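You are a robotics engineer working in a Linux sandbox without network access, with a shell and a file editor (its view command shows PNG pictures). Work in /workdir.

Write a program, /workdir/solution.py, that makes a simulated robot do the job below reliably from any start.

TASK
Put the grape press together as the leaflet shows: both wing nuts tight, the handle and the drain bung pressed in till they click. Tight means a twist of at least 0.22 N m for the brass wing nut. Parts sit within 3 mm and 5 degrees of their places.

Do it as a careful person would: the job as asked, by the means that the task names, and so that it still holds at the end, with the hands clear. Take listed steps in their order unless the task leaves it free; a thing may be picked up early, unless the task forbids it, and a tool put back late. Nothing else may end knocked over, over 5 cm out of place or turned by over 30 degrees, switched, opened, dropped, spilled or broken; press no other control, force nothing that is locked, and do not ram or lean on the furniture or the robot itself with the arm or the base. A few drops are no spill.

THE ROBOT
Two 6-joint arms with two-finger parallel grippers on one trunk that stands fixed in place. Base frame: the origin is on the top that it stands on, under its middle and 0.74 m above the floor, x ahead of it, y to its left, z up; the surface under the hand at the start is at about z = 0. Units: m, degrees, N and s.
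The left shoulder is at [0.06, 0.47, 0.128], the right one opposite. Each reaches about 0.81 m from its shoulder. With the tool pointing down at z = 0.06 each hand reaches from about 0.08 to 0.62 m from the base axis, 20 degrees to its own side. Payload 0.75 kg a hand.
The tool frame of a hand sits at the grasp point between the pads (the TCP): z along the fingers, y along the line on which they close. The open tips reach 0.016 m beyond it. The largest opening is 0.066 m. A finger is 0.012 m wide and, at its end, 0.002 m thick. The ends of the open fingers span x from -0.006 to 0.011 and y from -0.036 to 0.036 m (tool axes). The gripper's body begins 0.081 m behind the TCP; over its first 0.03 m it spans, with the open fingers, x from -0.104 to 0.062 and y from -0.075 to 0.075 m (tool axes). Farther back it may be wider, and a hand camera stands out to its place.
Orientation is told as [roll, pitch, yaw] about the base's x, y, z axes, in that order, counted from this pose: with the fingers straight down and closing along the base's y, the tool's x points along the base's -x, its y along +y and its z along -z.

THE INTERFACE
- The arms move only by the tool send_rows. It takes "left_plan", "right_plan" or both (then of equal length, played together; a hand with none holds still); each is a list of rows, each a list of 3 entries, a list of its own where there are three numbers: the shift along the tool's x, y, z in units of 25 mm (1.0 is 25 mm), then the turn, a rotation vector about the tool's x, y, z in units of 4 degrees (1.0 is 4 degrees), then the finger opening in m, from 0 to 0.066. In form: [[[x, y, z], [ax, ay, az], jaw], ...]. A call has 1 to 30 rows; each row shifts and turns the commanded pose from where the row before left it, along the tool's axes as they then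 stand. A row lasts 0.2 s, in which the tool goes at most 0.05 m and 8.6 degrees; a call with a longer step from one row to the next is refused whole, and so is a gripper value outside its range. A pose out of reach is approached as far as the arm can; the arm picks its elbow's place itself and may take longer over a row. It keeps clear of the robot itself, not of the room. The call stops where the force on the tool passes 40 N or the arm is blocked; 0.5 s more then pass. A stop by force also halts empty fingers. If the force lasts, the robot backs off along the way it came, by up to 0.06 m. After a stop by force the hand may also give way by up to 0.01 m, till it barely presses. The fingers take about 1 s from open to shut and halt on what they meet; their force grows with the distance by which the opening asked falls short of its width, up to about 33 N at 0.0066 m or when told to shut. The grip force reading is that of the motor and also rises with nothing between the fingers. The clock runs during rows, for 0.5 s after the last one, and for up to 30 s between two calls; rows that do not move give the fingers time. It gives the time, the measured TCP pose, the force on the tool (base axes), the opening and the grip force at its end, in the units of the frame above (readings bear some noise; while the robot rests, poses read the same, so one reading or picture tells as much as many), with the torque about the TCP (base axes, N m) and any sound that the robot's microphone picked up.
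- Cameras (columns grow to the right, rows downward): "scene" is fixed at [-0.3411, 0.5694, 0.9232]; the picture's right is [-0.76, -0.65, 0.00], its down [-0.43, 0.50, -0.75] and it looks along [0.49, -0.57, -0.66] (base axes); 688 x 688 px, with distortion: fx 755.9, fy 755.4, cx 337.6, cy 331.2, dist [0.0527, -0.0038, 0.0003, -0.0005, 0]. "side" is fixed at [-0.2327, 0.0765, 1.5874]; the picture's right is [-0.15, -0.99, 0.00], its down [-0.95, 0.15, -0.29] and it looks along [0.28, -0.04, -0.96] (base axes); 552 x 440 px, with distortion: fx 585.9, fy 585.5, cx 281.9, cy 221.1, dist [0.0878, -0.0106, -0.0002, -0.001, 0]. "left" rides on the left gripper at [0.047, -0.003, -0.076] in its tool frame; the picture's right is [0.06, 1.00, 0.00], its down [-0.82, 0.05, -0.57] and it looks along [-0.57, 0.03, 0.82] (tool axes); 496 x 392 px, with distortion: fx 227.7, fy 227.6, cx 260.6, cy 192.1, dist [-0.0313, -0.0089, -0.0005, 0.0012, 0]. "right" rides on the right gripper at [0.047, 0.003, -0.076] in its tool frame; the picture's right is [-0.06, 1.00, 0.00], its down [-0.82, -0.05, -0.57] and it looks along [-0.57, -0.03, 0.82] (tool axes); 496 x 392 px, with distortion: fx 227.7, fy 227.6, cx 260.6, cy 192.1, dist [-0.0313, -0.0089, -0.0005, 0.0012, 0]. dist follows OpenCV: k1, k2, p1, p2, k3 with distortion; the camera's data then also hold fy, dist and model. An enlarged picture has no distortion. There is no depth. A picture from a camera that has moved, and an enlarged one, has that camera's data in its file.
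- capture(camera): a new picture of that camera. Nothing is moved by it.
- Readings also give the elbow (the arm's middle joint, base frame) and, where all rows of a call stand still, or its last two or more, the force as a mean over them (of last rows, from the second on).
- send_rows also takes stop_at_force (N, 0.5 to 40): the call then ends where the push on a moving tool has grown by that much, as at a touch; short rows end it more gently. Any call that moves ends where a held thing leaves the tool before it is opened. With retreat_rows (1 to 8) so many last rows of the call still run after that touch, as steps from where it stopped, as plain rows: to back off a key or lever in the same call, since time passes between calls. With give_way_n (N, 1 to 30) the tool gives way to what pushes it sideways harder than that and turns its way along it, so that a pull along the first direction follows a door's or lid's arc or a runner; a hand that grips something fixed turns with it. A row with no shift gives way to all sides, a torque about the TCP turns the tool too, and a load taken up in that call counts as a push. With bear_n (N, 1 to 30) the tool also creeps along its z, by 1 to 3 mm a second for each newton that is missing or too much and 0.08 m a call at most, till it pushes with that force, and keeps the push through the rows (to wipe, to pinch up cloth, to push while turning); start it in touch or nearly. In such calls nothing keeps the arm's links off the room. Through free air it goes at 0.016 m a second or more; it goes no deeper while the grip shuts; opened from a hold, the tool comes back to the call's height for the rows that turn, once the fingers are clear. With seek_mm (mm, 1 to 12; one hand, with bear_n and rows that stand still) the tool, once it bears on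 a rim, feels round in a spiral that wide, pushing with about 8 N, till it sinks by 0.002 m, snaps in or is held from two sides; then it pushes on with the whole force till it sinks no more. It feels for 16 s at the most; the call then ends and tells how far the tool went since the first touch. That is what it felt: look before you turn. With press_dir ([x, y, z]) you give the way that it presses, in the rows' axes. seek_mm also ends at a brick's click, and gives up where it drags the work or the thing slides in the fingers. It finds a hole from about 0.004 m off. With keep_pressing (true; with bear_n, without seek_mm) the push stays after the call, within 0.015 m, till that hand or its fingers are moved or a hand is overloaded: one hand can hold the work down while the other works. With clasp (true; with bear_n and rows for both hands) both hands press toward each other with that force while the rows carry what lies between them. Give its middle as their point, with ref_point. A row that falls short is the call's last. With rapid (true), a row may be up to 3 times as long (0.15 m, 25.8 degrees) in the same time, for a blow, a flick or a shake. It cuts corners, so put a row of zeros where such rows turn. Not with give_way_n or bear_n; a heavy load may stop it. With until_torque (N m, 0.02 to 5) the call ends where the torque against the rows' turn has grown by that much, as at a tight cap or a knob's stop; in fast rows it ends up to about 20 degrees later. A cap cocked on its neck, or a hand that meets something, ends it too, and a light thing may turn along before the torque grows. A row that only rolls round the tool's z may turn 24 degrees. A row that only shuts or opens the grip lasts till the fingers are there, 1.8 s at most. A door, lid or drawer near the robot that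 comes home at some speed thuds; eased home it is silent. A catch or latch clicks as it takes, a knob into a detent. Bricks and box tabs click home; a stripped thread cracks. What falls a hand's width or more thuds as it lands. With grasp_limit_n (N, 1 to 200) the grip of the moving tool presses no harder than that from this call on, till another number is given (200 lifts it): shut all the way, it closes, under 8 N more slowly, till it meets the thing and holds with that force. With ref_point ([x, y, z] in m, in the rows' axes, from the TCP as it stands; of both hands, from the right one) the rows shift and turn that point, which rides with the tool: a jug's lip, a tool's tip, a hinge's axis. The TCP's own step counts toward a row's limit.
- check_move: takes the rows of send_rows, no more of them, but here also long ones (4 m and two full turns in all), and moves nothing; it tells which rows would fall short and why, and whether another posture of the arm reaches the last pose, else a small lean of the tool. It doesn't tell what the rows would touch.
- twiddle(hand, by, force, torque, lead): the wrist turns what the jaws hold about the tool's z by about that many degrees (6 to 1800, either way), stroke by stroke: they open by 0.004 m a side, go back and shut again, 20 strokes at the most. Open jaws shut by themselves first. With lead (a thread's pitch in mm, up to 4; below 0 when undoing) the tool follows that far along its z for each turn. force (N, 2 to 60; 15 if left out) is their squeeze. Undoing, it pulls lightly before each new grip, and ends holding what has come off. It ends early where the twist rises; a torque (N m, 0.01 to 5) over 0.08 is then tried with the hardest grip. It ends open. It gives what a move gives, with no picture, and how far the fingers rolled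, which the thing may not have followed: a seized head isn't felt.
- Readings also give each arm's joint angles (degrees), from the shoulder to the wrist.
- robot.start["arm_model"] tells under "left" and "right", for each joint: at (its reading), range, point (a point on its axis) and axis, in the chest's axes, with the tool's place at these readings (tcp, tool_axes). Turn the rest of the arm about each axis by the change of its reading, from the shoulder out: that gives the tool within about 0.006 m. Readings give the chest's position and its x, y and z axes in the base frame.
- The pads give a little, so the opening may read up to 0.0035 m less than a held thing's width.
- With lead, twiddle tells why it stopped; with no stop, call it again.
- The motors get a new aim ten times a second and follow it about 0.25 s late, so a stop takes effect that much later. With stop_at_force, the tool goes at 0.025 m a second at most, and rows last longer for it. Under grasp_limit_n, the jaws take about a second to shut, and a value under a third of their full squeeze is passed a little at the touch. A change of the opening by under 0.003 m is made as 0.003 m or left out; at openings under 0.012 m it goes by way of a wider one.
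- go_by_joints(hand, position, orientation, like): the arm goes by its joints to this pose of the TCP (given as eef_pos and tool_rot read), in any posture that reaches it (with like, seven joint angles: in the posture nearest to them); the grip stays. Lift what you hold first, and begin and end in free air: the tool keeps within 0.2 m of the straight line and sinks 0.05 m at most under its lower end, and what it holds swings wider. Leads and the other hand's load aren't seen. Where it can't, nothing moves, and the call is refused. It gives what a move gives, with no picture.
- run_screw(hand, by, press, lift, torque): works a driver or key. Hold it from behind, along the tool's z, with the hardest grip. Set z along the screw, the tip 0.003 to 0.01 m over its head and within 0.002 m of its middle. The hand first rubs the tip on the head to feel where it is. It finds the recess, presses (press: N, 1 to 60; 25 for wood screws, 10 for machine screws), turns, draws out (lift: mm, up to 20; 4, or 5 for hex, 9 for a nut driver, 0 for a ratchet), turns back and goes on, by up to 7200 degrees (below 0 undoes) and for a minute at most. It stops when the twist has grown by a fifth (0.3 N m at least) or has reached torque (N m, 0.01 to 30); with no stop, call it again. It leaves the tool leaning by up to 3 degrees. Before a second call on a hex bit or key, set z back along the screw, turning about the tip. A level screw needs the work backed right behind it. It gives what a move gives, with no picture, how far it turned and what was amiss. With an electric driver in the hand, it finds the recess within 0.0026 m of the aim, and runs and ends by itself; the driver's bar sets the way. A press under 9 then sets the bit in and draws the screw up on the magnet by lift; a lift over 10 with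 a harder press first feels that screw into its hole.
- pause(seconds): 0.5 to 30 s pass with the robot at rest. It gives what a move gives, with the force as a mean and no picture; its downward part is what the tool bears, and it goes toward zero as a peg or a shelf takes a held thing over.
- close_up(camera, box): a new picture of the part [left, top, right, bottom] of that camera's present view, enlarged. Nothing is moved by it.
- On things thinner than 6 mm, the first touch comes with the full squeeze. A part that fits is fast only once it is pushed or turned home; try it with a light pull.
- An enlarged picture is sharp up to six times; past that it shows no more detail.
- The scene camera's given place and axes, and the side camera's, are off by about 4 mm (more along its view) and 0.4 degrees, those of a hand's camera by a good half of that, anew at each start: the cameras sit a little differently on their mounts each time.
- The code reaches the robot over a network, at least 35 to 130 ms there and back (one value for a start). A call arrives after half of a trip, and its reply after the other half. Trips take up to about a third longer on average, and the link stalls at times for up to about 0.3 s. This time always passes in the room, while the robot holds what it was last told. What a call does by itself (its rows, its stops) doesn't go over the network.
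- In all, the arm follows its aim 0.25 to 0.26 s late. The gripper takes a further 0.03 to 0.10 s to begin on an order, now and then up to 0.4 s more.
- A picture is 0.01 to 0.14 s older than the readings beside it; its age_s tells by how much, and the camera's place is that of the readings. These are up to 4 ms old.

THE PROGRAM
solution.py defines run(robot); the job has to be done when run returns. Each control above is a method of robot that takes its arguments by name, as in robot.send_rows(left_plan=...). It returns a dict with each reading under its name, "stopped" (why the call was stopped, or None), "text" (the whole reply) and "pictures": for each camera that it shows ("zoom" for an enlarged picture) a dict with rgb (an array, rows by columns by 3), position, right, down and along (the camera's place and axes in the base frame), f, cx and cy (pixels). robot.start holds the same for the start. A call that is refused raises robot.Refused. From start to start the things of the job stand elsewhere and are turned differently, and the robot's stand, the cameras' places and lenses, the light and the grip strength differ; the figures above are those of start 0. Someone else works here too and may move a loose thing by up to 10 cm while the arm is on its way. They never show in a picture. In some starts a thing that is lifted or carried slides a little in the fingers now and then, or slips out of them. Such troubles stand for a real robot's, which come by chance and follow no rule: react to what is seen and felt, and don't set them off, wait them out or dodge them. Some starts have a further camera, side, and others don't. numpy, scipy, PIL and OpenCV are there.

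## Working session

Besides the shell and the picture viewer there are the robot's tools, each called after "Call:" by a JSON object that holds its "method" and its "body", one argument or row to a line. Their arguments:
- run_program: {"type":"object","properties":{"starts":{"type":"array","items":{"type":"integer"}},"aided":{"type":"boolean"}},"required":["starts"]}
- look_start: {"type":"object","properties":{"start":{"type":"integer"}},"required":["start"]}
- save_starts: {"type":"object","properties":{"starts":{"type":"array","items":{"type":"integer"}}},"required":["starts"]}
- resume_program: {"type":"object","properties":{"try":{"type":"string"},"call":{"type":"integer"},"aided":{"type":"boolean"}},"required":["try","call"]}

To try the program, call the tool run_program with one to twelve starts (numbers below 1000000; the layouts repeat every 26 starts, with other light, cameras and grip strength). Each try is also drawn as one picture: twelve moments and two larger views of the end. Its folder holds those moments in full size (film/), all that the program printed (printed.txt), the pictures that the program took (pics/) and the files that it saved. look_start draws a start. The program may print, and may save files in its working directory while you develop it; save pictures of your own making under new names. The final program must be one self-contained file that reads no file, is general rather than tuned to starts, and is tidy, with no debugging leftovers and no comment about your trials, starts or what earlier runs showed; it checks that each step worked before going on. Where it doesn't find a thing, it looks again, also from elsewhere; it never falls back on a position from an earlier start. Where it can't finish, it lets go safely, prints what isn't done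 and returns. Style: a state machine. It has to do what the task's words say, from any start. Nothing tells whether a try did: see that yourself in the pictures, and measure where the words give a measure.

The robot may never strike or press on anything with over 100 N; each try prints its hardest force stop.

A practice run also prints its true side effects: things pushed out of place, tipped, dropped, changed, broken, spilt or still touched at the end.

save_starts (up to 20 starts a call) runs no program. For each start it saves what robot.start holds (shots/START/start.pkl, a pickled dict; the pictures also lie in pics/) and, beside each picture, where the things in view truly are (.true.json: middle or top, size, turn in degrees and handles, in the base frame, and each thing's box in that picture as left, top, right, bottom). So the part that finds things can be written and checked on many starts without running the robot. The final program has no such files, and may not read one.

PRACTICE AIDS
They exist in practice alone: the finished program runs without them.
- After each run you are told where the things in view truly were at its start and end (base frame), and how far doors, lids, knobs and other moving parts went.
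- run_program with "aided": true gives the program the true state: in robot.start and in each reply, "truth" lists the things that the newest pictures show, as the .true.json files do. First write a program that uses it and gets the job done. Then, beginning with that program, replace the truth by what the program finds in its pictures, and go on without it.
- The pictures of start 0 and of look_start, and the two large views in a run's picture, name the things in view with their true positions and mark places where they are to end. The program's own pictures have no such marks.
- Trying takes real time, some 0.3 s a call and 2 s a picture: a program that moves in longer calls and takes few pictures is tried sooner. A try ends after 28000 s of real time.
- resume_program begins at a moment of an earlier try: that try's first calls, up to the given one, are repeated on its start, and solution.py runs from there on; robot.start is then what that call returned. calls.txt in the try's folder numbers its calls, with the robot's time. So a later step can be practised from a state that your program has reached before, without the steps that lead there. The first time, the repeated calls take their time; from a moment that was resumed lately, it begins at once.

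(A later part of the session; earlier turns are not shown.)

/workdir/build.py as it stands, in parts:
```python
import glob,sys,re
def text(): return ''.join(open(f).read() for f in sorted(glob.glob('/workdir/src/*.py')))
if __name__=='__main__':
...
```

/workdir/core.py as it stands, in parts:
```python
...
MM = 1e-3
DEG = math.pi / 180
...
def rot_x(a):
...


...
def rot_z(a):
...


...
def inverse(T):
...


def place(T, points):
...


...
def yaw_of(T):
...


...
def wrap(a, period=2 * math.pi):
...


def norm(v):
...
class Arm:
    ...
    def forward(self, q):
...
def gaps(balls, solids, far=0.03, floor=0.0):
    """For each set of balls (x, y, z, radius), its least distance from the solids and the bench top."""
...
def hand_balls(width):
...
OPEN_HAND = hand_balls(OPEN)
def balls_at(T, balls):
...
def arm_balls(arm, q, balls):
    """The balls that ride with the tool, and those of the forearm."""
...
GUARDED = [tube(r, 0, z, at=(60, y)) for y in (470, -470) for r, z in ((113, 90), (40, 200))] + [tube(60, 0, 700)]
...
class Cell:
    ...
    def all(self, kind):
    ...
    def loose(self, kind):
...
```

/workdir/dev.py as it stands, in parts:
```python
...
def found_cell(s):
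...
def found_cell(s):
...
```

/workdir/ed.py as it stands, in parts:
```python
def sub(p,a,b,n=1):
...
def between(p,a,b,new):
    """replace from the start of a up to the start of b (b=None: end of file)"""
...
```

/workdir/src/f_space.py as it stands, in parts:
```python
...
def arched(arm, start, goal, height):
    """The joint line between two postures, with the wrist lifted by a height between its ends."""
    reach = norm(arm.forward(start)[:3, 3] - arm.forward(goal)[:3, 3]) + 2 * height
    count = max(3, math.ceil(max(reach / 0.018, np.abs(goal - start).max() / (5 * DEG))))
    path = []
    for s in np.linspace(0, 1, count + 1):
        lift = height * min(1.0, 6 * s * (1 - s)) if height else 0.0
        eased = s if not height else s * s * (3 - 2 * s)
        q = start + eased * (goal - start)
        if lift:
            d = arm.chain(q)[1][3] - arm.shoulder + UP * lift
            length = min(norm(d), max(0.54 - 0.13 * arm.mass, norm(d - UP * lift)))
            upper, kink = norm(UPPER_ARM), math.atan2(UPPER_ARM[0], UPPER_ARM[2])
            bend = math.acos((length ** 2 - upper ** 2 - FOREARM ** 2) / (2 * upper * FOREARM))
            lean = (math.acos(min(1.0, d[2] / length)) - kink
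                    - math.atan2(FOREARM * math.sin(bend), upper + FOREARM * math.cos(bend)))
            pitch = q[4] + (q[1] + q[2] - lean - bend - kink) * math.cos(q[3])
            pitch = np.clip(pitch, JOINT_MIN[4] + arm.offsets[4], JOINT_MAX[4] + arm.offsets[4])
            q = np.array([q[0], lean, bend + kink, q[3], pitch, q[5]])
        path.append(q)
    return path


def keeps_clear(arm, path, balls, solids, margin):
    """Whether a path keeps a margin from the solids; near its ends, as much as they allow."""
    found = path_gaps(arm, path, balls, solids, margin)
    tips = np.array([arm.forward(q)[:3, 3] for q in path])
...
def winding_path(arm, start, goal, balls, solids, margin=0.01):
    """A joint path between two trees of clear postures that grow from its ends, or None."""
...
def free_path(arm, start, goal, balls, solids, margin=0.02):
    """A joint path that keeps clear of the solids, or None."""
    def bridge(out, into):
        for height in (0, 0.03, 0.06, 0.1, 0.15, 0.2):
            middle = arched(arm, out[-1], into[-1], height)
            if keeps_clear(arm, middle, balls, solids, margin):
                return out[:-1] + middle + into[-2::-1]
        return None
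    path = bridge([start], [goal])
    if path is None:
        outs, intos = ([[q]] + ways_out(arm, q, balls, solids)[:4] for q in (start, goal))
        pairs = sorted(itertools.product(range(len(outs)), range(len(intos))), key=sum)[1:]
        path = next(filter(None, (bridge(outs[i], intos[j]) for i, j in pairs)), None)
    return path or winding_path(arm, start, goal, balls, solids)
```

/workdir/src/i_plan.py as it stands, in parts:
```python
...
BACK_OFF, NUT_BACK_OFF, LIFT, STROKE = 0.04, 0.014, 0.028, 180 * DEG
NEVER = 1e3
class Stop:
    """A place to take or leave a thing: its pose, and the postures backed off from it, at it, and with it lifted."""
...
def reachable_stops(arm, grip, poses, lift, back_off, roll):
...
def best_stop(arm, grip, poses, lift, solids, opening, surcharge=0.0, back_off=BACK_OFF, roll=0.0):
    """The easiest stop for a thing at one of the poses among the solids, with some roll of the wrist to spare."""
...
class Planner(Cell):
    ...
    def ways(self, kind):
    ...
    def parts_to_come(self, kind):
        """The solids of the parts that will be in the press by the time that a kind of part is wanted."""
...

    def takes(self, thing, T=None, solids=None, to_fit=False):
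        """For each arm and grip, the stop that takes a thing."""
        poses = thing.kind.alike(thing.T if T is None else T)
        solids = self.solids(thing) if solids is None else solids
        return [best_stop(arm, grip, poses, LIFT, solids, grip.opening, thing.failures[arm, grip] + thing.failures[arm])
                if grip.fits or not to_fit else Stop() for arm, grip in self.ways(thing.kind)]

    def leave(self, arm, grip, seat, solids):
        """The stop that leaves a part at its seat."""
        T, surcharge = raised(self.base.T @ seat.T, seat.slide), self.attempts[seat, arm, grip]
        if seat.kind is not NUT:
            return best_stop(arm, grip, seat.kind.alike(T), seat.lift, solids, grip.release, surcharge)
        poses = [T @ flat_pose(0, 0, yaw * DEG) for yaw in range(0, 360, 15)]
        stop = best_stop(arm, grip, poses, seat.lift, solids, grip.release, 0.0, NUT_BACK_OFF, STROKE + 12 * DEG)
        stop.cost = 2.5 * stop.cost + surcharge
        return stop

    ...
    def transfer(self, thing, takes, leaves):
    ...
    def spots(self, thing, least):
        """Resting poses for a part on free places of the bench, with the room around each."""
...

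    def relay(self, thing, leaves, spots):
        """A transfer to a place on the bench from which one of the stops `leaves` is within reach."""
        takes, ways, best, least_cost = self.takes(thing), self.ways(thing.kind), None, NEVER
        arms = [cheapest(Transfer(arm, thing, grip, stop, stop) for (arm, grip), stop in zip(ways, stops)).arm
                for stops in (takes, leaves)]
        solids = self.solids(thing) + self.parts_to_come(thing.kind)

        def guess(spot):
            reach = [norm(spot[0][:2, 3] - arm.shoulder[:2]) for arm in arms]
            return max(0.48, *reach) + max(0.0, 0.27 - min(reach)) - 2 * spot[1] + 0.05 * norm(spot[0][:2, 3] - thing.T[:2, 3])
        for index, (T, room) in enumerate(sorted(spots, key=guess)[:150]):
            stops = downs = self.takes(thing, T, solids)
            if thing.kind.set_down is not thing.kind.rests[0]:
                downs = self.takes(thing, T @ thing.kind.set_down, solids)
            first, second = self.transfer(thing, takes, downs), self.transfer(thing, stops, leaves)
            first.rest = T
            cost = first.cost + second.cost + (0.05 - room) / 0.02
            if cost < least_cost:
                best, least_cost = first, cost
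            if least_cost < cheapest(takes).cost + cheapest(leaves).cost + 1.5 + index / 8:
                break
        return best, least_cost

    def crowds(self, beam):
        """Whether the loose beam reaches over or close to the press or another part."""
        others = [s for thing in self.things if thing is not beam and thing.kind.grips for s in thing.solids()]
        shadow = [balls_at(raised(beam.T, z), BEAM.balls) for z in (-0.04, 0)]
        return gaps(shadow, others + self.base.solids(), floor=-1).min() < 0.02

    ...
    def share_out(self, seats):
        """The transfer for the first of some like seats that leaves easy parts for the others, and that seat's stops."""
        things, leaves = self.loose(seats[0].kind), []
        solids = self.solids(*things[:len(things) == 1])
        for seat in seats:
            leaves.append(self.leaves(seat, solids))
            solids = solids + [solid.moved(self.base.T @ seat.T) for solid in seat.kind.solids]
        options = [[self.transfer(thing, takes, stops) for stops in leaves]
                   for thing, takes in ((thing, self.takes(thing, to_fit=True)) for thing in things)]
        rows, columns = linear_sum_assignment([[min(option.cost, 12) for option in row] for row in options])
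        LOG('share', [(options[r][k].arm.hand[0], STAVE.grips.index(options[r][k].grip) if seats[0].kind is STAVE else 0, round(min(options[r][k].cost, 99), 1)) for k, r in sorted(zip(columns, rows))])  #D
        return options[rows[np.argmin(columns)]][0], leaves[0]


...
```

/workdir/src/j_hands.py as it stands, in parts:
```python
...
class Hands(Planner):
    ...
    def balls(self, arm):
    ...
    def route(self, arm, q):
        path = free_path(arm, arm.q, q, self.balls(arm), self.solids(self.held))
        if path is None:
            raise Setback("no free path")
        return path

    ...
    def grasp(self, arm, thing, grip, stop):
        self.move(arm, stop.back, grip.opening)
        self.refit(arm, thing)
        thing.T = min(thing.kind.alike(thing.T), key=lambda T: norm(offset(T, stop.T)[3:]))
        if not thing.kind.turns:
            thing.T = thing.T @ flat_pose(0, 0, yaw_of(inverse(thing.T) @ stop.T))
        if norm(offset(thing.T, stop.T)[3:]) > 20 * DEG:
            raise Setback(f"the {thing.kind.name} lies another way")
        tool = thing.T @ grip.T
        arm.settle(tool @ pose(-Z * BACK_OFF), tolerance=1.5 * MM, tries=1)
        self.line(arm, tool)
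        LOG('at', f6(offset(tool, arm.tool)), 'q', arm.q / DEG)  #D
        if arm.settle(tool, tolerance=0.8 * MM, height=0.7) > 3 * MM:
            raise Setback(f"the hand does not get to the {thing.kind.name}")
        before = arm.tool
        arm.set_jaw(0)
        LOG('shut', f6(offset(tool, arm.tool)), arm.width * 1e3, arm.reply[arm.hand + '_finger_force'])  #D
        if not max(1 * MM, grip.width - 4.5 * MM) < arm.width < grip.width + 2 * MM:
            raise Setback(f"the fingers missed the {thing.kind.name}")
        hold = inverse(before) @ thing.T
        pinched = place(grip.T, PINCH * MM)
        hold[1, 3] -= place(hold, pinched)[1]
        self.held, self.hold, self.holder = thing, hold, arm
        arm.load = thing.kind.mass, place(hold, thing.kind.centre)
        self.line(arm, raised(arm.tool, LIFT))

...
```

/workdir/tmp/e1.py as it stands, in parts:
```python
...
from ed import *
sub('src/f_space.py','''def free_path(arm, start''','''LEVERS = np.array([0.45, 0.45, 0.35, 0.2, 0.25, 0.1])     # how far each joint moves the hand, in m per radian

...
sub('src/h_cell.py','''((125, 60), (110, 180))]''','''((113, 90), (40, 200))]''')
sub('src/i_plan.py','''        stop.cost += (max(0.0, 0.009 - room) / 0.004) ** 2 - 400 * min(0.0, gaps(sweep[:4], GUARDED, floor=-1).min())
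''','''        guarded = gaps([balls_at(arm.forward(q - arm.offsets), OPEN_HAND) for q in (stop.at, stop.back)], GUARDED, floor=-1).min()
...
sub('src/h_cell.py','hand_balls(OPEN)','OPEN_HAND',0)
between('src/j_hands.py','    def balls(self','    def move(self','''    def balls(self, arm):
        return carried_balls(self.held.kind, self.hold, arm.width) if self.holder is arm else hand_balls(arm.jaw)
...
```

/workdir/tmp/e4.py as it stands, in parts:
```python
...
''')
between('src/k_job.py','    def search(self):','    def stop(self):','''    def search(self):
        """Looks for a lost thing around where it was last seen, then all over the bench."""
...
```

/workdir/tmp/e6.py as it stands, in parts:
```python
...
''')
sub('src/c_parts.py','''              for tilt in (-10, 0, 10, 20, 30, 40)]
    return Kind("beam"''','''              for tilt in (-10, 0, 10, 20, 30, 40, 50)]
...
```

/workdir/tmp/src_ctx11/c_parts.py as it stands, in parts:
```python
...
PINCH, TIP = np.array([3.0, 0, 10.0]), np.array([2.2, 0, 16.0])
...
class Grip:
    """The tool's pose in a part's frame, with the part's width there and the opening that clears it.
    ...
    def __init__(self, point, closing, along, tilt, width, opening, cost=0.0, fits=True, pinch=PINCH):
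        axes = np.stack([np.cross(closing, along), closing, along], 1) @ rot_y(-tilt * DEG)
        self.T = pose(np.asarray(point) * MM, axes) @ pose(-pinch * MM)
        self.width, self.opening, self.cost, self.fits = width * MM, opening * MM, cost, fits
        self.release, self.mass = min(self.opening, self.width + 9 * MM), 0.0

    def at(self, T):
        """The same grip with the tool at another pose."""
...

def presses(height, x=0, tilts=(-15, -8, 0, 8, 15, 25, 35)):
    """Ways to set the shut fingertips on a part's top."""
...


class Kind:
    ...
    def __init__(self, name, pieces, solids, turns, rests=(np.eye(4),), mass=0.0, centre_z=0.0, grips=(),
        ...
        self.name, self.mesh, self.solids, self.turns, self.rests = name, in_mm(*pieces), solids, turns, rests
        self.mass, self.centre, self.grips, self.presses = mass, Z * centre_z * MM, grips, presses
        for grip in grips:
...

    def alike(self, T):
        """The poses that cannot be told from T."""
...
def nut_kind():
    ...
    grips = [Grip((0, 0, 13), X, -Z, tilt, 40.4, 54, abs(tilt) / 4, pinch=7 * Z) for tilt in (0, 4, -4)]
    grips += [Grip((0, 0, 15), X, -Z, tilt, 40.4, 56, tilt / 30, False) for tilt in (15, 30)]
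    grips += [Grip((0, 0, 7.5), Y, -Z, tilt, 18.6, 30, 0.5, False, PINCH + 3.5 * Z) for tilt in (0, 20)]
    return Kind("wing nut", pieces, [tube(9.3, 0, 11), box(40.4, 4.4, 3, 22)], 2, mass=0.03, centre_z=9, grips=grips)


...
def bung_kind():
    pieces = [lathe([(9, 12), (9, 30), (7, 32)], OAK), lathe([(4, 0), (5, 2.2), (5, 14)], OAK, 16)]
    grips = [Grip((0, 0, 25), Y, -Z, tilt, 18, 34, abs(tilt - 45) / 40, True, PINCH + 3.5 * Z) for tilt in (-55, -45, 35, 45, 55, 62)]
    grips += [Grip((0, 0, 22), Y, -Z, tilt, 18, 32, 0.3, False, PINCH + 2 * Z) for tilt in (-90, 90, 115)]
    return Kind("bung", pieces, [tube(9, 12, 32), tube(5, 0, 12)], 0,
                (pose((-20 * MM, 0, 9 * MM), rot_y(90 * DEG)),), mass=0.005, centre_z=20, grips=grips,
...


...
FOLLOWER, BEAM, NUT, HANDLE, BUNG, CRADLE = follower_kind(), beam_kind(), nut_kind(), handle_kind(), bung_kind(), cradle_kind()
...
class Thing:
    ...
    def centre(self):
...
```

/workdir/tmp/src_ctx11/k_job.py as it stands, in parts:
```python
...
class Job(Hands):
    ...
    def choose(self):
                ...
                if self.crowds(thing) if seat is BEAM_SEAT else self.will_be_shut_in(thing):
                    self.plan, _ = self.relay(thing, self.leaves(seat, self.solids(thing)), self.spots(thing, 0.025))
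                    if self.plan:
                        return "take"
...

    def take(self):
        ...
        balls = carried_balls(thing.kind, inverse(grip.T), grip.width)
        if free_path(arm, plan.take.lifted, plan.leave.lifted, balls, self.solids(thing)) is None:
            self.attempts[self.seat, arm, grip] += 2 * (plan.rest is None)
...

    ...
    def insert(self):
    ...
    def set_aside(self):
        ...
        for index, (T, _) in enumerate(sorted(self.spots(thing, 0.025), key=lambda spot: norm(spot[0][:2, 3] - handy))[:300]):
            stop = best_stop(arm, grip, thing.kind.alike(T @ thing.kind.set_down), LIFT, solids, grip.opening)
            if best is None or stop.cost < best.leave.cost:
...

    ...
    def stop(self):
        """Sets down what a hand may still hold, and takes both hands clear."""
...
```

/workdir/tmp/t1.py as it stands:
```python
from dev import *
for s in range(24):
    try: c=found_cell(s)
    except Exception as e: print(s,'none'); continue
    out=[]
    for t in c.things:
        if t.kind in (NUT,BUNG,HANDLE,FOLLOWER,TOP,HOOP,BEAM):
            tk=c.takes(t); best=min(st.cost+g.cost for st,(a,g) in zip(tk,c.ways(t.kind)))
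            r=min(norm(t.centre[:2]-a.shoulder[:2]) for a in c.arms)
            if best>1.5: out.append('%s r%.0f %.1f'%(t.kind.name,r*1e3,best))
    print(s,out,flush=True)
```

```bash
cd /workdir && cat > tmp/e2.py <<'EOF'
import sys; sys.path.insert(0,'/workdir')
from ed import *
sub('src/f_space.py','''    return path or winding_path(arm, start, goal, balls, solids)
''','''    return path


def any_path(*task):
    return free_path(*task) or winding_path(*task)
''')
sub('src/j_hands.py','path = free_path(arm, arm.q, q, self.balls(arm)','path = any_path(arm, arm.q, q, self.balls(arm)')
sub('src/k_job.py','if free_path(arm, plan.take.lifted','if any_path(arm, plan.take.lifted')
sub('src/c_parts.py','''        self.release, self.mass = min(self.opening, self.width + 9 * MM), 0.0
''','''        self.release, self.mass = min(self.opening, self.width + 9 * MM), 0.0
        self.widths = max(1 * MM, self.width - 4.5 * MM), self.width + 2 * MM
''')
sub('src/c_parts.py','''def presses(height''','''class RoughGrip(Grip):
    """A grip at a slant, for a small part in an awkward place.  The part may turn as the fingers shut."""

    def __init__(self, point, closing, along, tilt, width, opening, cost):
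        super().__init__(point, closing, along, tilt, width, opening, cost, False, PINCH + 2.5 * Z)
        self.widths = 3 * MM, self.opening - 4 * MM


def presses(height''')
sub('src/c_parts.py','''    grips += [Grip((0, 0, 15), X, -Z, tilt, 40.4, 56, tilt / 30, False) for tilt in (15, 30)]
    grips += [Grip((0, 0, 7.5), Y, -Z, tilt, 18.6, 30, 0.5, False, PINCH + 3.5 * Z) for tilt in (0, 20)]
''','''    grips += [Grip((0, 0, 14), X, -Z, tilt, 40.4, 54, 1 + abs(tilt) / 10, pinch=8 * Z) for tilt in (12, 20, -12, -20)]
    grips += [Grip((0, 0, 15), X, -Z, tilt, 40.4, 56, 1, False) for tilt in (-30, 30)]
    grips += [Grip((0, 0, 7.5), Y, -Z, tilt, 18.6, 30, 0.5, False, PINCH + 3.5 * Z) for tilt in (0, 20, -25)]
    grips += [RoughGrip((0, 0, height), rot_z(side * slant * DEG) @ X, -Z, tilt, width, width + 14, cost)
              for slant, height, width, cost in ((13, 14, 40, 1.5), (34, 8.5, 34, 3), (56, 8, 22, 2), (73, 8, 19, 1.5))
              for side in (1, -1) for tilt in (0, -30, 30)]
''')
sub('src/c_parts.py','''    grips = [Grip((0, 0, 25), Y, -Z, tilt, 18, 34, abs(tilt - 45) / 40, True, PINCH + 3.5 * Z) for tilt in (-55, -45, 35, 45, 55, 62)]
    grips += [Grip((0, 0, 22), Y, -Z, tilt, 18, 32, 0.3, False, PINCH + 2 * Z) for tilt in (-90, 90, 115)]
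''','''    grips = [Grip((0, 0, 25), Y, -Z, tilt, 18, 34, cost, True, PINCH + 3.5 * Z)
             for tilt, cost in ((-45, 0), (-38, 0), (-55, 0.4), (30, 1.2), (38, 1.5), (48, 2.5))]
    grips += [Grip((0, 0, 22), Y, -Z, tilt, 18, 32, 0.3, False, PINCH + 2 * Z) for tilt in (-120, -90, -65, 60, 90, 115)]
    grips += [RoughGrip((0, 0, height), rot_x(side * slant * DEG) @ Y, X, tilt, width, width + 16, cost)
              for slant, height, width, cost in ((20, 22, 23, 1.5), (42, 22, 27, 3), (68, 18, 32, 3), (90, 16, 32, 1.5))
              for side in (1, -1) for tilt in (0, -30, 30)]
''')
sub('src/j_hands.py','if not max(1 * MM, grip.width - 4.5 * MM) < arm.width < grip.width + 2 * MM:','if not grip.widths[0] < arm.width < grip.widths[1]:')
between('src/i_plan.py','    def takes(self','    def leave(self','''    def takes(self, thing, T=None, solids=None, wanted=None):
        """For each arm and grip, the stop that takes a thing; `wanted` tells which of them are worth working out."""
        poses = thing.kind.alike(thing.T if T is None else T)
        solids = self.solids(thing) if solids is None else solids
        return [best_stop(arm, grip, poses, LIFT, solids, grip.opening, thing.failures[arm, grip] + thing.failures[arm])
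                if worth else Stop() for (arm, grip), worth in zip(self.ways(thing.kind), wanted or itertools.repeat(True))]

    def among_best(self, kind, stops, count=8):
        """For each arm and grip, whether its stop is one of the easiest."""
        costs = [stop.cost + grip.cost for stop, (_, grip) in zip(stops, self.ways(kind))]
        return [cost < NEVER and cost <= min(min(costs) + 5, sorted(costs)[count - 1]) for cost in costs]

''')
between('src/i_plan.py','    def relay(self','    def crowds(self','''    def relay(self, thing, leaves, spots, worst=NEVER):
        """A transfer to a place on the bench from which one of the stops `leaves` is within reach.

        The way on from there counts no more than `worst`.
        """
        kind, takes, best, least_cost = thing.kind, self.takes(thing), None, NEVER
        ends = [self.transfer(thing, stops, [Stop(0, lifted=stop.lifted) for stop in stops]) for stops in (takes, leaves)]
        solids, wanted = self.solids(thing) + self.parts_to_come(kind), [self.among_best(kind, stops) for stops in (takes, leaves)]
        if ends[0].cost >= NEVER:
            return None, NEVER

        def guess(spot):
            reach = [norm(spot[0][:2, 3] - end.arm.shoulder[:2]) for end in ends if end.cost < NEVER]
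            return max(0.48, *reach) + max(0.0, 0.27 - min(reach)) - 2 * spot[1] + 0.05 * norm(spot[0][:2, 3] - thing.T[:2, 3])
        for index, (T, room) in enumerate(sorted(spots, key=guess)[:250]):
            first = self.transfer(thing, takes, self.takes(thing, T @ inverse(kind.rests[0]) @ kind.set_down, solids, wanted[0]))
            first.rest, cost = T, first.cost + (0.05 - room) / 0.02
            if cost < least_cost:
                cost += min(worst, self.transfer(thing, self.takes(thing, T, solids, wanted[1]), leaves).cost)
            if cost < least_cost:
                best, least_cost = first, cost
            if least_cost < ends[0].cost + min(worst, ends[1].cost) + 1.5 + index / 12:
                break
        return best, least_cost

''')
sub('src/i_plan.py','''                   for thing, takes in ((thing, self.takes(thing, to_fit=True)) for thing in things)]''','''                   for thing, takes in ((thing, self.takes(thing, wanted=fitting)) for thing in things)]''')
sub('src/i_plan.py','''        things, leaves = self.loose(seats[0].kind), []
''','''        things, leaves = self.loose(seats[0].kind), []
        fitting = [grip.fits for _, grip in self.ways(seats[0].kind)]
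''')
sub('src/k_job.py','self.spots(thing, 0.025))\n                    if self.plan','self.spots(thing, 0.025), 8)\n                    if self.plan')
sub('src/k_job.py','thing.kind.alike(T @ thing.kind.set_down)','thing.kind.alike(T @ inverse(thing.kind.rests[0]) @ thing.kind.set_down)')
EOF
python3 tmp/e2.py && python3 build.py && ./py tmp/t1.py; grep -n "set_down" src/*.py | cut -c1-170
```

```text
0 []
1 []
2 []
3 []
4 ['bung r129 3.3']
5 []
6 []
7 []
8 []
9 []
10 []
11 []
12 ['wing nut r133 24.5']
13 ['wing nut r131 52.6']
14 []
15 ['eared hoop r507 1.9']
16 []
17 []
18 []
19 []
20 []
21 ['wing nut r388 1.5', 'bung r397 1.8']
22 ['eared hoop r430 1000.1']
23 []
src/c_parts.py:54:    It is set down in the pose `set_down`, from which it settles into the first of its `rests`.
src/c_parts.py:58:                 set_down=None, presses=()):
src/c_parts.py:63:        self.set_down = rests[0] if set_down is None else set_down
src/c_parts.py:179:                set_down=pose(-edge, rot_x(18 * DEG)) @ pose(edge), presses=presses(30))
src/i_plan.py:148:            first = self.transfer(thing, takes, self.takes(thing, T @ inverse(kind.rests[0]) @ kind.set_down, solids, wanted[0]))
src/k_job.py:374:            stop = best_stop(arm, grip, thing.kind.alike(T @ inverse(thing.kind.rests[0]) @ thing.kind.set_down), LIFT, solids, grip.opening)
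```

```bash
cd /workdir && cat > tmp/e3.py <<'EOF'
import sys; sys.path.insert(0,'/workdir')
from ed import *
sub('src/c_parts.py','It is set down in the pose `set_down`, from which it settles into the first of its `rests`.','It is set down in the first of its `rests`, or tipped from that by `set_down`.')
sub('src/c_parts.py','set_down=None, presses','set_down=np.eye(4), presses')
sub('src/c_parts.py','        self.set_down = rests[0] if set_down is None else set_down\n','')
sub('src/c_parts.py','self.mass, self.centre, self.grips, self.presses = mass, Z * centre_z * MM, grips, presses','self.mass, self.centre, self.grips, self.presses, self.set_down = mass, Z * centre_z * MM, grips, presses, set_down')
sub('src/i_plan.py','T @ inverse(kind.rests[0]) @ kind.set_down','T @ kind.set_down')
sub('src/k_job.py','T @ inverse(thing.kind.rests[0]) @ thing.kind.set_down','T @ thing.kind.set_down')
EOF
python3 tmp/e3.py && python3 build.py && cat > tmp/t2.py <<'EOF'
from dev import *
for s in (12,13):
    c=found_cell(s); arm=c.arms[1]
    t=min(c.all(NUT),key=lambda t:norm(t.centre[:2]-arm.shoulder[:2])); d=t.centre-arm.shoulder
    print(s,t.centre,'yaw rel radial',wrap(yaw_of(t.T)-math.atan2(d[1],d[0]),math.pi)/DEG,[(o.kind.name,round(norm((o.centre-t.centre)[:2])*1e3)) for o in c.things if norm((o.centre-t.centre)[:2])<0.16])
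    rows=[]
    for k,g in enumerate(NUT.grips):
        for st in reachable_stops(arm,g,NUT.alike(t.T),LIFT,BACK_OFF,0):
            sw=[arm_balls(arm,q,hand_balls(g.opening)) for q in (st.at,st.back)]
            gd=gaps([balls_at(arm.forward(q - arm.offsets), OPEN_HAND) for q in (st.at, st.back)], GUARDED, floor=-1)
            rows.append((gd.min(),k,st.cost,st.at/DEG,gaps(sw,c.solids(t),floor=-.005)*1e3,gaps(sw[:1],[])*1e3,gd*1e3))
    for r in sorted(rows,key=lambda r:-r[0])[:8]: print(r[1:])
EOF
./py tmp/t2.py
```

```text
12 [ 0.1  -0.34  0.01] yaw rel radial 7.456394925175073 [('rack', 138), ('stave', 142), ('stave', 93), ('stave', 160), ('stave', 118), ('stave', 153), ('wing nut', 0)]
(11, 0.3713214894717549, array([ 73.96,  -4.56, 145.31,  -2.05,  64.2 ,  -3.11]), array([-17.26,   0.17]), array([2.28]), array([ 8.91, 25.12]))
(34, 0.22409315794629894, array([ 81.88,  -0.97, 143.68,  -7.27,  66.77,  -8.86]), array([-2.75, -3.78]), array([1.47]), array([ 1.81, 21.59]))
(31, 0.15716320914658347, array([ 66.61,  -0.26, 142.76,   2.85,  67.43,   3.44]), array([-24.78, -29.81]), array([1.47]), array([ 0.98, 21.05]))
(25, 0.2392583166364284, array([ 58.98,  -1.11, 143.87,   7.91,  66.64,   9.56]), array([-19.09, -17.99]), array([1.47]), array([-5.9 , 13.21]))
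(26, 1.299117906007463, array([  59.31,   -2.5 ,  144.71,    8.06,   67.16, -170.14]), array([-12.64, -10.17]), array([2.22]), array([-7.46, 11.67]))
(19, 3.603009416340317, array([  49.22,   -3.52,  146.76, -165.53,  -64.75, -162.62]), array([-30.27, -23.74]), array([1.97]), array([-8.2 ,  9.96]))
(9, 3.379973893041167, array([ 71.05, -27.81, 159.73,   0.02,  48.09,  -7.34]), array([ 4.86, 10.53]), array([5.]), array([-9.27, -2.41]))
(20, 3.5781507290818855, array([  49.84,   -4.92,  147.5 , -165.28,  -65.29,   17.97]), array([-20.73, -14.16]), array([2.72]), array([-9.3 ,  8.81]))
13 [ 0.16 -0.39  0.01] yaw rel radial -47.259790965929746 [('rack', 127), ('stave', 119), ('stave', 76), ('stave', 145), ('stave', 112), ('stave', 154), ('block', 61), ('wing nut', 0), ('bung', 138)]
(28, 0.19380199807574564, array([ 33.96,  -0.71, 143.28,   3.93,  67.27,   4.75]), array([-22.85,  -9.79]), array([1.47]), array([20.97, 30.  ]))
(22, 0.1790314090896603, array([ 43.93,  -0.68, 143.08,  -2.58,  67.52,  -3.17]), array([-31.3 , -14.42]), array([1.97]), array([20.16, 30.  ]))
(34, 0.3033140004028888, array([ 26.28,  -1.74, 144.61,   8.97,  66.34,  10.81]), array([-13.05,  -7.23]), array([1.47]), array([ 9.88, 29.49]))
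(16, 0.26866104126661733, array([ 53.42,  -2.92, 144.22,  -8.7 ,  67.91, -10.92]), array([-21.35, -30.21]), array([7.47]), array([ 9.38, 28.74]))
(35, 3.412165186947854, array([  26.66,   -3.14,  145.43,    9.13,   66.88, -168.84]), array([-13.53,  -7.41]), array([2.22]), array([ 8.8 , 28.39]))
(17, 2.6595457656057975, array([ 53.05,  -4.33, 145.02,  -8.86,  68.47, 168.73]), array([-19.61,  -8.38]), array([8.22]), array([ 8.22, 27.57]))
(7, 0.4629355388909159, array([ 59.12,  -4.22, 146.16, -12.6 ,  66.44, -15.62]), array([-18.33,  -7.16]), array([6.31]), array([-0.14, 18.79]))
(8, 1.0554864768722418, array([ 58.58,  -5.63, 146.91, -12.83,  67.01, 163.86]), array([-19.08,  -7.38]), array([7.06]), array([-0.9 , 17.92]))
```

```bash
cd /workdir && for r in 56 57 52 61; do grep -n "wing nut\b.*grip\|== .*nut\| base \[" runs/044_start$r/log.txt | grep -A4 "== .*nut" | cut -c1-150 | head -14; echo; done
```

```text
283:494 893 == relay wing nut right grip 4 1.17 [ 0.36 -0.54 -0.  ] [ 0.1  -0.06  0.  ]
291:512 931 == left wing nut left grip 2 1.19 [ 0.1  -0.06  0.  ] [0.29 0.09 0.18]
296:526 960 base [0.1 -0.6 -1.1|0.3 -0.2 0.1] 0.74 311 sd [0.2 0.2 0.5|0.1 0.1 0.1]
347:715 1259 == right wing nut right grip 0 0.12 [ 0.09 -0.16  0.  ] [ 0.3  -0.09  0.18]
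352:728 1282 base [-0.4 -0.3 0.4|0.0 -0.0 -0.1] 0.62 518 sd [0.2 0.2 0.2|0.1 0.1 0.1]
422:862 1566 base [-0.2 -0.1 0.1|-0.0 0.0 -0.0] 0.34 21 sd [0.5 0.6 0.8|0.2 0.1 0.2]

236:438 819 == left wing nut right grip 1 5.86 [ 0.28 -0.53  0.  ] [ 0.29 -0.01  0.18]
241:452 850 base [0.7 -0.2 -0.1|0.0 0.1 -0.0] 0.13 10 sd [0.6 0.7 0.8|0.2 0.2 0.2]
282:659 1201 == right wing nut right grip 0 0.10 [ 0.35 -0.47 -0.  ] [ 0.29 -0.19  0.18]
287:673 1224 base [0.3 -0.0 0.3|-0.2 -0.1 0.0] 0.65 544 sd [0.2 0.2 0.2|0.1 0.1 0.1]
348:802 1486 base [-0.5 -0.1 0.3|-0.0 -0.1 -0.0] 0.65 34 sd [0.5 0.7 0.7|0.2 0.2 0.2]
379:855 1587 base [1.0 -0.3 -0.3|-0.1 -0.3 0.1] 0.56 578 sd [0.2 0.1 0.1|0.1 0.1 0.1]

303:525 1196 == relay wing nut right grip 4 1.60 [ 0.21 -0.57 -0.  ] [ 0.34 -0.54  0.  ]
311:539 1220 == left wing nut right grip 1 5.88 [ 0.1  -0.26  0.  ] [ 0.3  -0.01  0.18]
316:550 1248 base [-0.5 0.0 0.1|-0.0 -0.0 0.0] 0.19 6 sd [0.7 0.7 0.9|0.2 0.2 0.2]
370:663 1461 == right wing nut right grip 0 0.14 [ 0.34 -0.54  0.  ] [ 0.3  -0.2   0.18]
375:673 1483 base [0.1 -0.9 0.3|0.2 0.2 -0.2] 0.61 533 sd [0.2 0.2 0.2|0.1 0.1 0.1]
439:800 1730 base [0.4 0.1 -0.1|-0.0 0.0 -0.0] 0.30 17 sd [0.5 0.6 0.8|0.2 0.2 0.2]
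461:833 1792 base [0.8 0.3 -0.9|-0.0 0.3 0.2] 0.67 190 sd [0.2 0.3 0.2|0.1 0.1 0.1]

406:658 1178 == relay wing nut right grip 6 6.12 [ 0.11 -0.01  0.  ] [0.13 0.   0.  ]
414:675 1211 == left wing nut left grip 0 0.12 [0.13 0.   0.  ] [0.29 0.19 0.18]
419:688 1239 base [-0.4 -0.0 0.6|-0.0 0.1 -0.0] 0.60 461 sd [0.2 0.2 0.4|0.1 0.1 0.1]
464:779 1412 == relay wing nut right grip 3 0.68 [ 0.03 -0.28  0.  ] [0.13 0.   0.  ]
472:799 1456 == right wing nut left grip 2 6.03 [0.13 0.   0.  ] [0.29 0.01 0.18]
479:811 1481 == right wing nut left grip 1 6.85 [ 0.13 -0.    0.  ] [0.29 0.01 0.18]
484:821 1499 base [0.8 0.5 -0.6|-0.2 0.2 -0.1] 0.60 363 sd [0.3 0.3 0.3|0.1 0.1 0.1]
546:942 1745 base [0.4 0.1 -0.1|0.0 0.0 0.2] 0.51 139 sd [0.3 0.4 0.7|0.1 0.1 0.1]
580:1000 1868 base [1.7 0.6 -0.7|0.0 -0.1 -0.2] 0.61 118 sd [0.2 0.4 0.3|0.1 0.2 0.2]
```

```bash
cd /workdir && sed -n 1,148p src/d_vision.py | grep -n "class Outline" ; sed -n '/^class Outline/,/^def likeness/p' src/d_vision.py | head -90; cat mv2.py
```

```text
100:class Outline:
class Outline:
    """Sample points on the edges of one mesh that a picture shows."""

    def __init__(self, picture, mesh, T, tri, spacing=4.0, limit=700):
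        corners = place(T, mesh.corners)
        a, b = corners[mesh.edges[:, 0]], corners[mesh.edges[:, 1]]
        n = mesh.normals @ T[:3, :3].T
        facing = -np.einsum("ijk,ik->ij", n, a) / np.linalg.norm(a, axis=1, keepdims=True)
        front = facing > 0
        border = front[:, 0] != front[:, 1]
        crease = front.all(1) & (np.einsum("ij,ij->i", n[:, 0], n[:, 1]) < 0.8) & (facing.min(1) > 0.1)
        use = np.flatnonzero((border | crease | (mesh.rim & (facing[:, 0] > 0.15)))
                             & (np.minimum(a[:, 2], b[:, 2]) > 0.01))
        length = np.minimum(np.linalg.norm(picture.pixels(a[use]) - picture.pixels(b[use]), axis=1), 1500)
        ends = np.cumsum(length)
        total = ends[-1] if len(use) else 0.0
        spacing = max(spacing, total / (3 * limit))
        at = np.arange(spacing / 2, total, spacing)
        k = np.searchsorted(ends, at)
        edge, share = use[k], 1 - (ends[k] - at) / length[k]
        points = a[edge] + share[:, None] * (b[edge] - a[edge])
        uv = picture.pixels(points)
        along = picture.pixels(points + 1e-3 * (b[edge] - a[edge])) - uv
        along /= np.maximum(np.linalg.norm(along, axis=1, keepdims=True), 1e-12)
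        keep = np.flatnonzero(picture.inside(uv, 3))
        keep = keep[~hidden(points[keep], tri)]
        if len(keep) > limit:
            keep = keep[np.linspace(0, len(keep) - 1, limit).astype(int)]
        self.edge, self.share = edge[keep], share[keep]
        self.points = place(inverse(T), points[keep])
        self.rim, self.border = mesh.rim[self.edge], border[self.edge]
        self.material = mesh.edge_material[self.edge]
        own_side = np.where(front[self.edge, 0] & ~self.rim, 1.0, -1.0)
        self.normal = np.stack([-along[keep, 1], along[keep, 0]], 1) * own_side[:, None]

    def __len__(self):
        return len(self.points)


def soft(x):
    return 0.5 + 0.5 * np.tanh(x)


def likeness(log, material):
import sys,glob,cv2,numpy as np
from tools_m import montage
# mv2.py cols size run:prefix ...
cols=int(sys.argv[1]); size=int(sys.argv[2]); fs=[]
for p in sys.argv[3:]:
    run,p=p.split(':'); run=run.replace('.','_start'); fs+=sorted(glob.glob(f'/workdir/runs/{run}/v/{p}*.jpg'))
ims=[]
for f in fs:
    im=cv2.imread(f)[...,::-1]; k=size/im.shape[1]; im=cv2.resize(im,None,fx=k,fy=k,interpolation=cv2.INTER_AREA if k<1 else cv2.INTER_CUBIC).copy()
    cv2.putText(im,f.split('/')[-3][:3]+'.'+f.split('/')[-3][9:]+' '+f.split('/')[-1][:-4],(3,12),0,.42,(255,0,0),1); ims.append(im)
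montage(ims,cols,'/workdir/tmp/a.png'); print(len(ims))
```

```bash
cd /workdir && ./py mv2.py 3 440 044.57:0452_base 044.52:0550_base 044.61:0821_base 044.57:0673_base 044.56:0862_base 044.57:0855_base
```

```text
6
```

View /workdir/tmp/a.png

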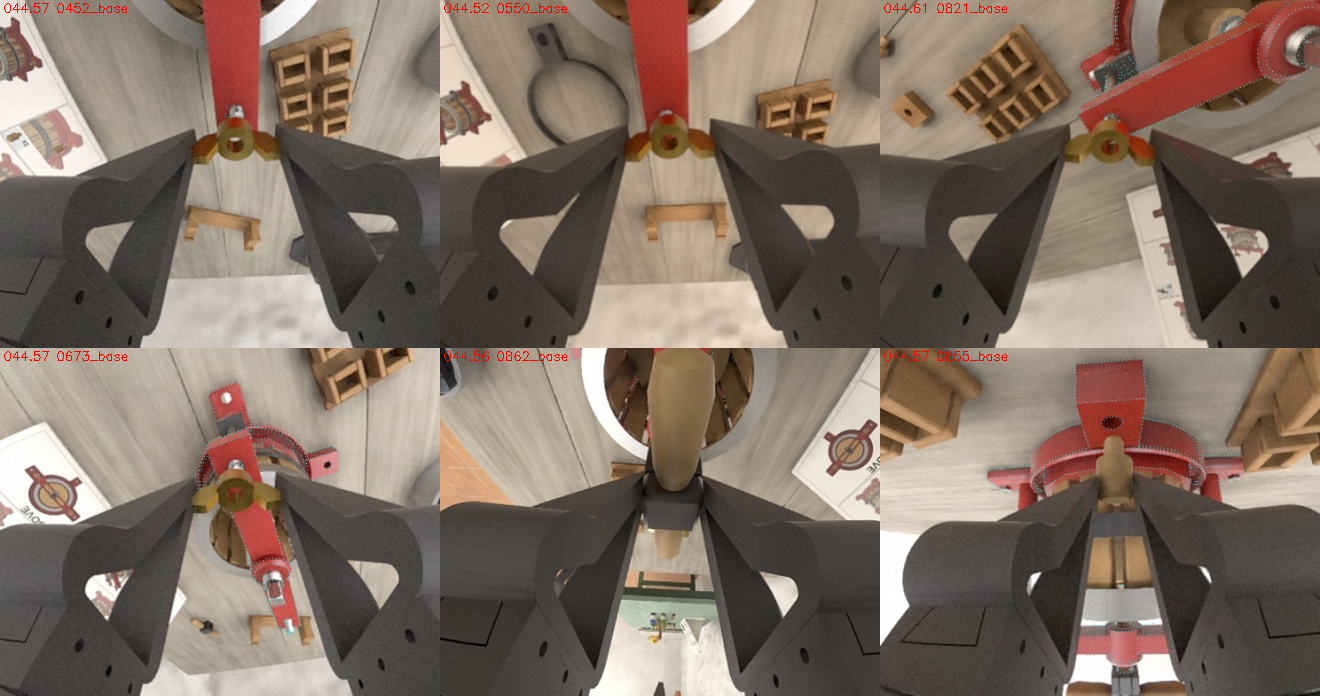

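```bash
cd /workdir && sed -n 1,99p src/d_vision.py
```

```text
# ---------------------------------------------------------------- pictures

class Picture:
    """A picture with its lens and the pose of its camera."""

    def __init__(self, data, camera=None, white=None):
        self.rgb = np.ascontiguousarray(data["rgb"])
        self.size = np.array(self.rgb.shape[1::-1])
        self.f = np.array([data["f"], data.get("fy", data["f"])])
        self.centre = np.array([data["cx"], data["cy"]])
        self.dist = np.array(data["dist"], float) if "dist" in data else None
        if camera is None:
            axes = np.stack([data["right"], data["down"], data["along"]], 1)
            camera = pose(data["position"], Rotation.from_matrix(axes).as_matrix())
        self.camera = camera
        self.arm = self.reading = self.width = None
        self.log = np.log(cv2.GaussianBlur(self.rgb.astype(np.float32), (0, 0), 0.7) + 12.0)
        self.white = self._table_colour() if white is None else white
        self.log -= self.white
        self._grain, self._likeness = {}, {}

    def _table_colour(self):
        """The bench top's colour, which stands for the light and the camera's cast."""
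        log = self.log[::4, ::4].reshape(-1, 3)
        log = log[log[:, 1] > math.log(70)]
        chroma = log[:, :2] - log[:, 1:]
        cast, level = np.array([0.125, 0.175]), math.log(110)
        for radius in (0.09, 0.06, 0.04):
            near = np.abs(chroma - cast).max(1) < radius
            if near.sum() > 300:
                cast, level = np.median(chroma[near], 0), np.median(log[near, 1])
        return np.float32([level + cast[0], level, level - cast[1]])

    def grain(self, blur):
        """Per pixel the direction of the edges near it, as a doubled angle weighted by their strength."""
        if blur not in self._grain:
            grey = self.log.mean(2, keepdims=True)
            mixed = np.concatenate([grey, 2 * (self.log - grey)], 2)
            gx, gy = (cv2.Sobel(mixed, cv2.CV_32F, *d, scale=0.25) for d in ((1, 0), (0, 1)))
            xx, yy, xy = (gx * gx).sum(2), (gy * gy).sum(2), (gx * gy).sum(2)
            field = np.stack([xx - yy, 2 * xy], 2) / (xx + yy + 0.12 ** 2)[..., None]
            self._grain[blur] = cv2.GaussianBlur(field, (0, 0), blur) * np.float32(max(1.0, 0.6 * blur))
        return self._grain[blur]

    def likeness(self, material):
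        if material not in self._likeness:
            self._likeness[material] = np.float32(likeness(self.log, material))
        return self._likeness[material]

    def pixels(self, points):
        """Where points, given in the camera's axes, show."""
        xy = points[..., :2] / np.maximum(points[..., 2:], 1e-3)
        if self.dist is not None:
            k1, k2, p1, p2 = self.dist[:4]
            x, y = xy[..., 0], xy[..., 1]
            r2 = np.minimum(x * x + y * y, 2.5)
            s = 1 + k1 * r2 + k2 * r2 * r2
            xy = np.stack([x * s + 2 * p1 * x * y + p2 * (r2 + 2 * x * x),
                           y * s + p1 * (r2 + 2 * y * y) + 2 * p2 * x * y], -1)
        return xy * self.f + self.centre

    def project(self, points):
        return self.pixels(place(inverse(self.camera), points))

    def inside(self, uv, border=0.0):
        return np.all((uv >= border) & (uv <= self.size - 1 - border), axis=-1)


def triangles_in_view(placed):
    """The faces of (mesh, pose in the camera) pairs that look at the camera."""
    found = [np.zeros((0, 3, 3))]
    for mesh, T in placed:
        tri = place(T, mesh.corners)[mesh.faces]
        facing = np.einsum("ij,ij->i", np.cross(tri[:, 1] - tri[:, 0], tri[:, 2] - tri[:, 0]), tri[:, 0]) < 0
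        found.append(tri[facing & (tri[:, :, 2].max(1) > 0.005)])
    return np.concatenate(found)


def hidden(points, tri, gap=0.5 * MM):
    """Which points lie behind one of the triangles; all in the camera's axes."""
    out = np.zeros(len(points), bool)
    if not len(points) or not len(tri):
        return out
    uv = (points[:, :2] / points[:, 2:]).astype(np.float32)
    flat = (tri[:, :, :2] / np.maximum(tri[:, :, 2:], 1e-5)).astype(np.float32)
    lo, hi = flat.min(1), flat.max(1)
    near = np.all((lo <= uv.max(0)) & (hi >= uv.min(0)), axis=1)
    tri, lo, hi = tri[near], lo[near], hi[near]
    i, j = np.nonzero((uv[:, :1] >= lo[:, 0]) & (uv[:, :1] <= hi[:, 0]) & (uv[:, 1:] >= lo[:, 1]) & (uv[:, 1:] <= hi[:, 1]))
    sides = np.cross(tri, np.roll(tri, -1, axis=1))
    w = np.einsum("ijk,ik->ij", sides[j], points[i])
    volume = np.einsum("ij,ij->i", sides[:, 0], tri[:, 2])
    within = np.all(w <= 0, axis=1)
    i, reach = i[within], volume[j[within]] / np.minimum(w[within].sum(1), -1e-30)
    out[i[(1 - reach) * np.linalg.norm(points[i], axis=1) > gap]] = True
    return out
```

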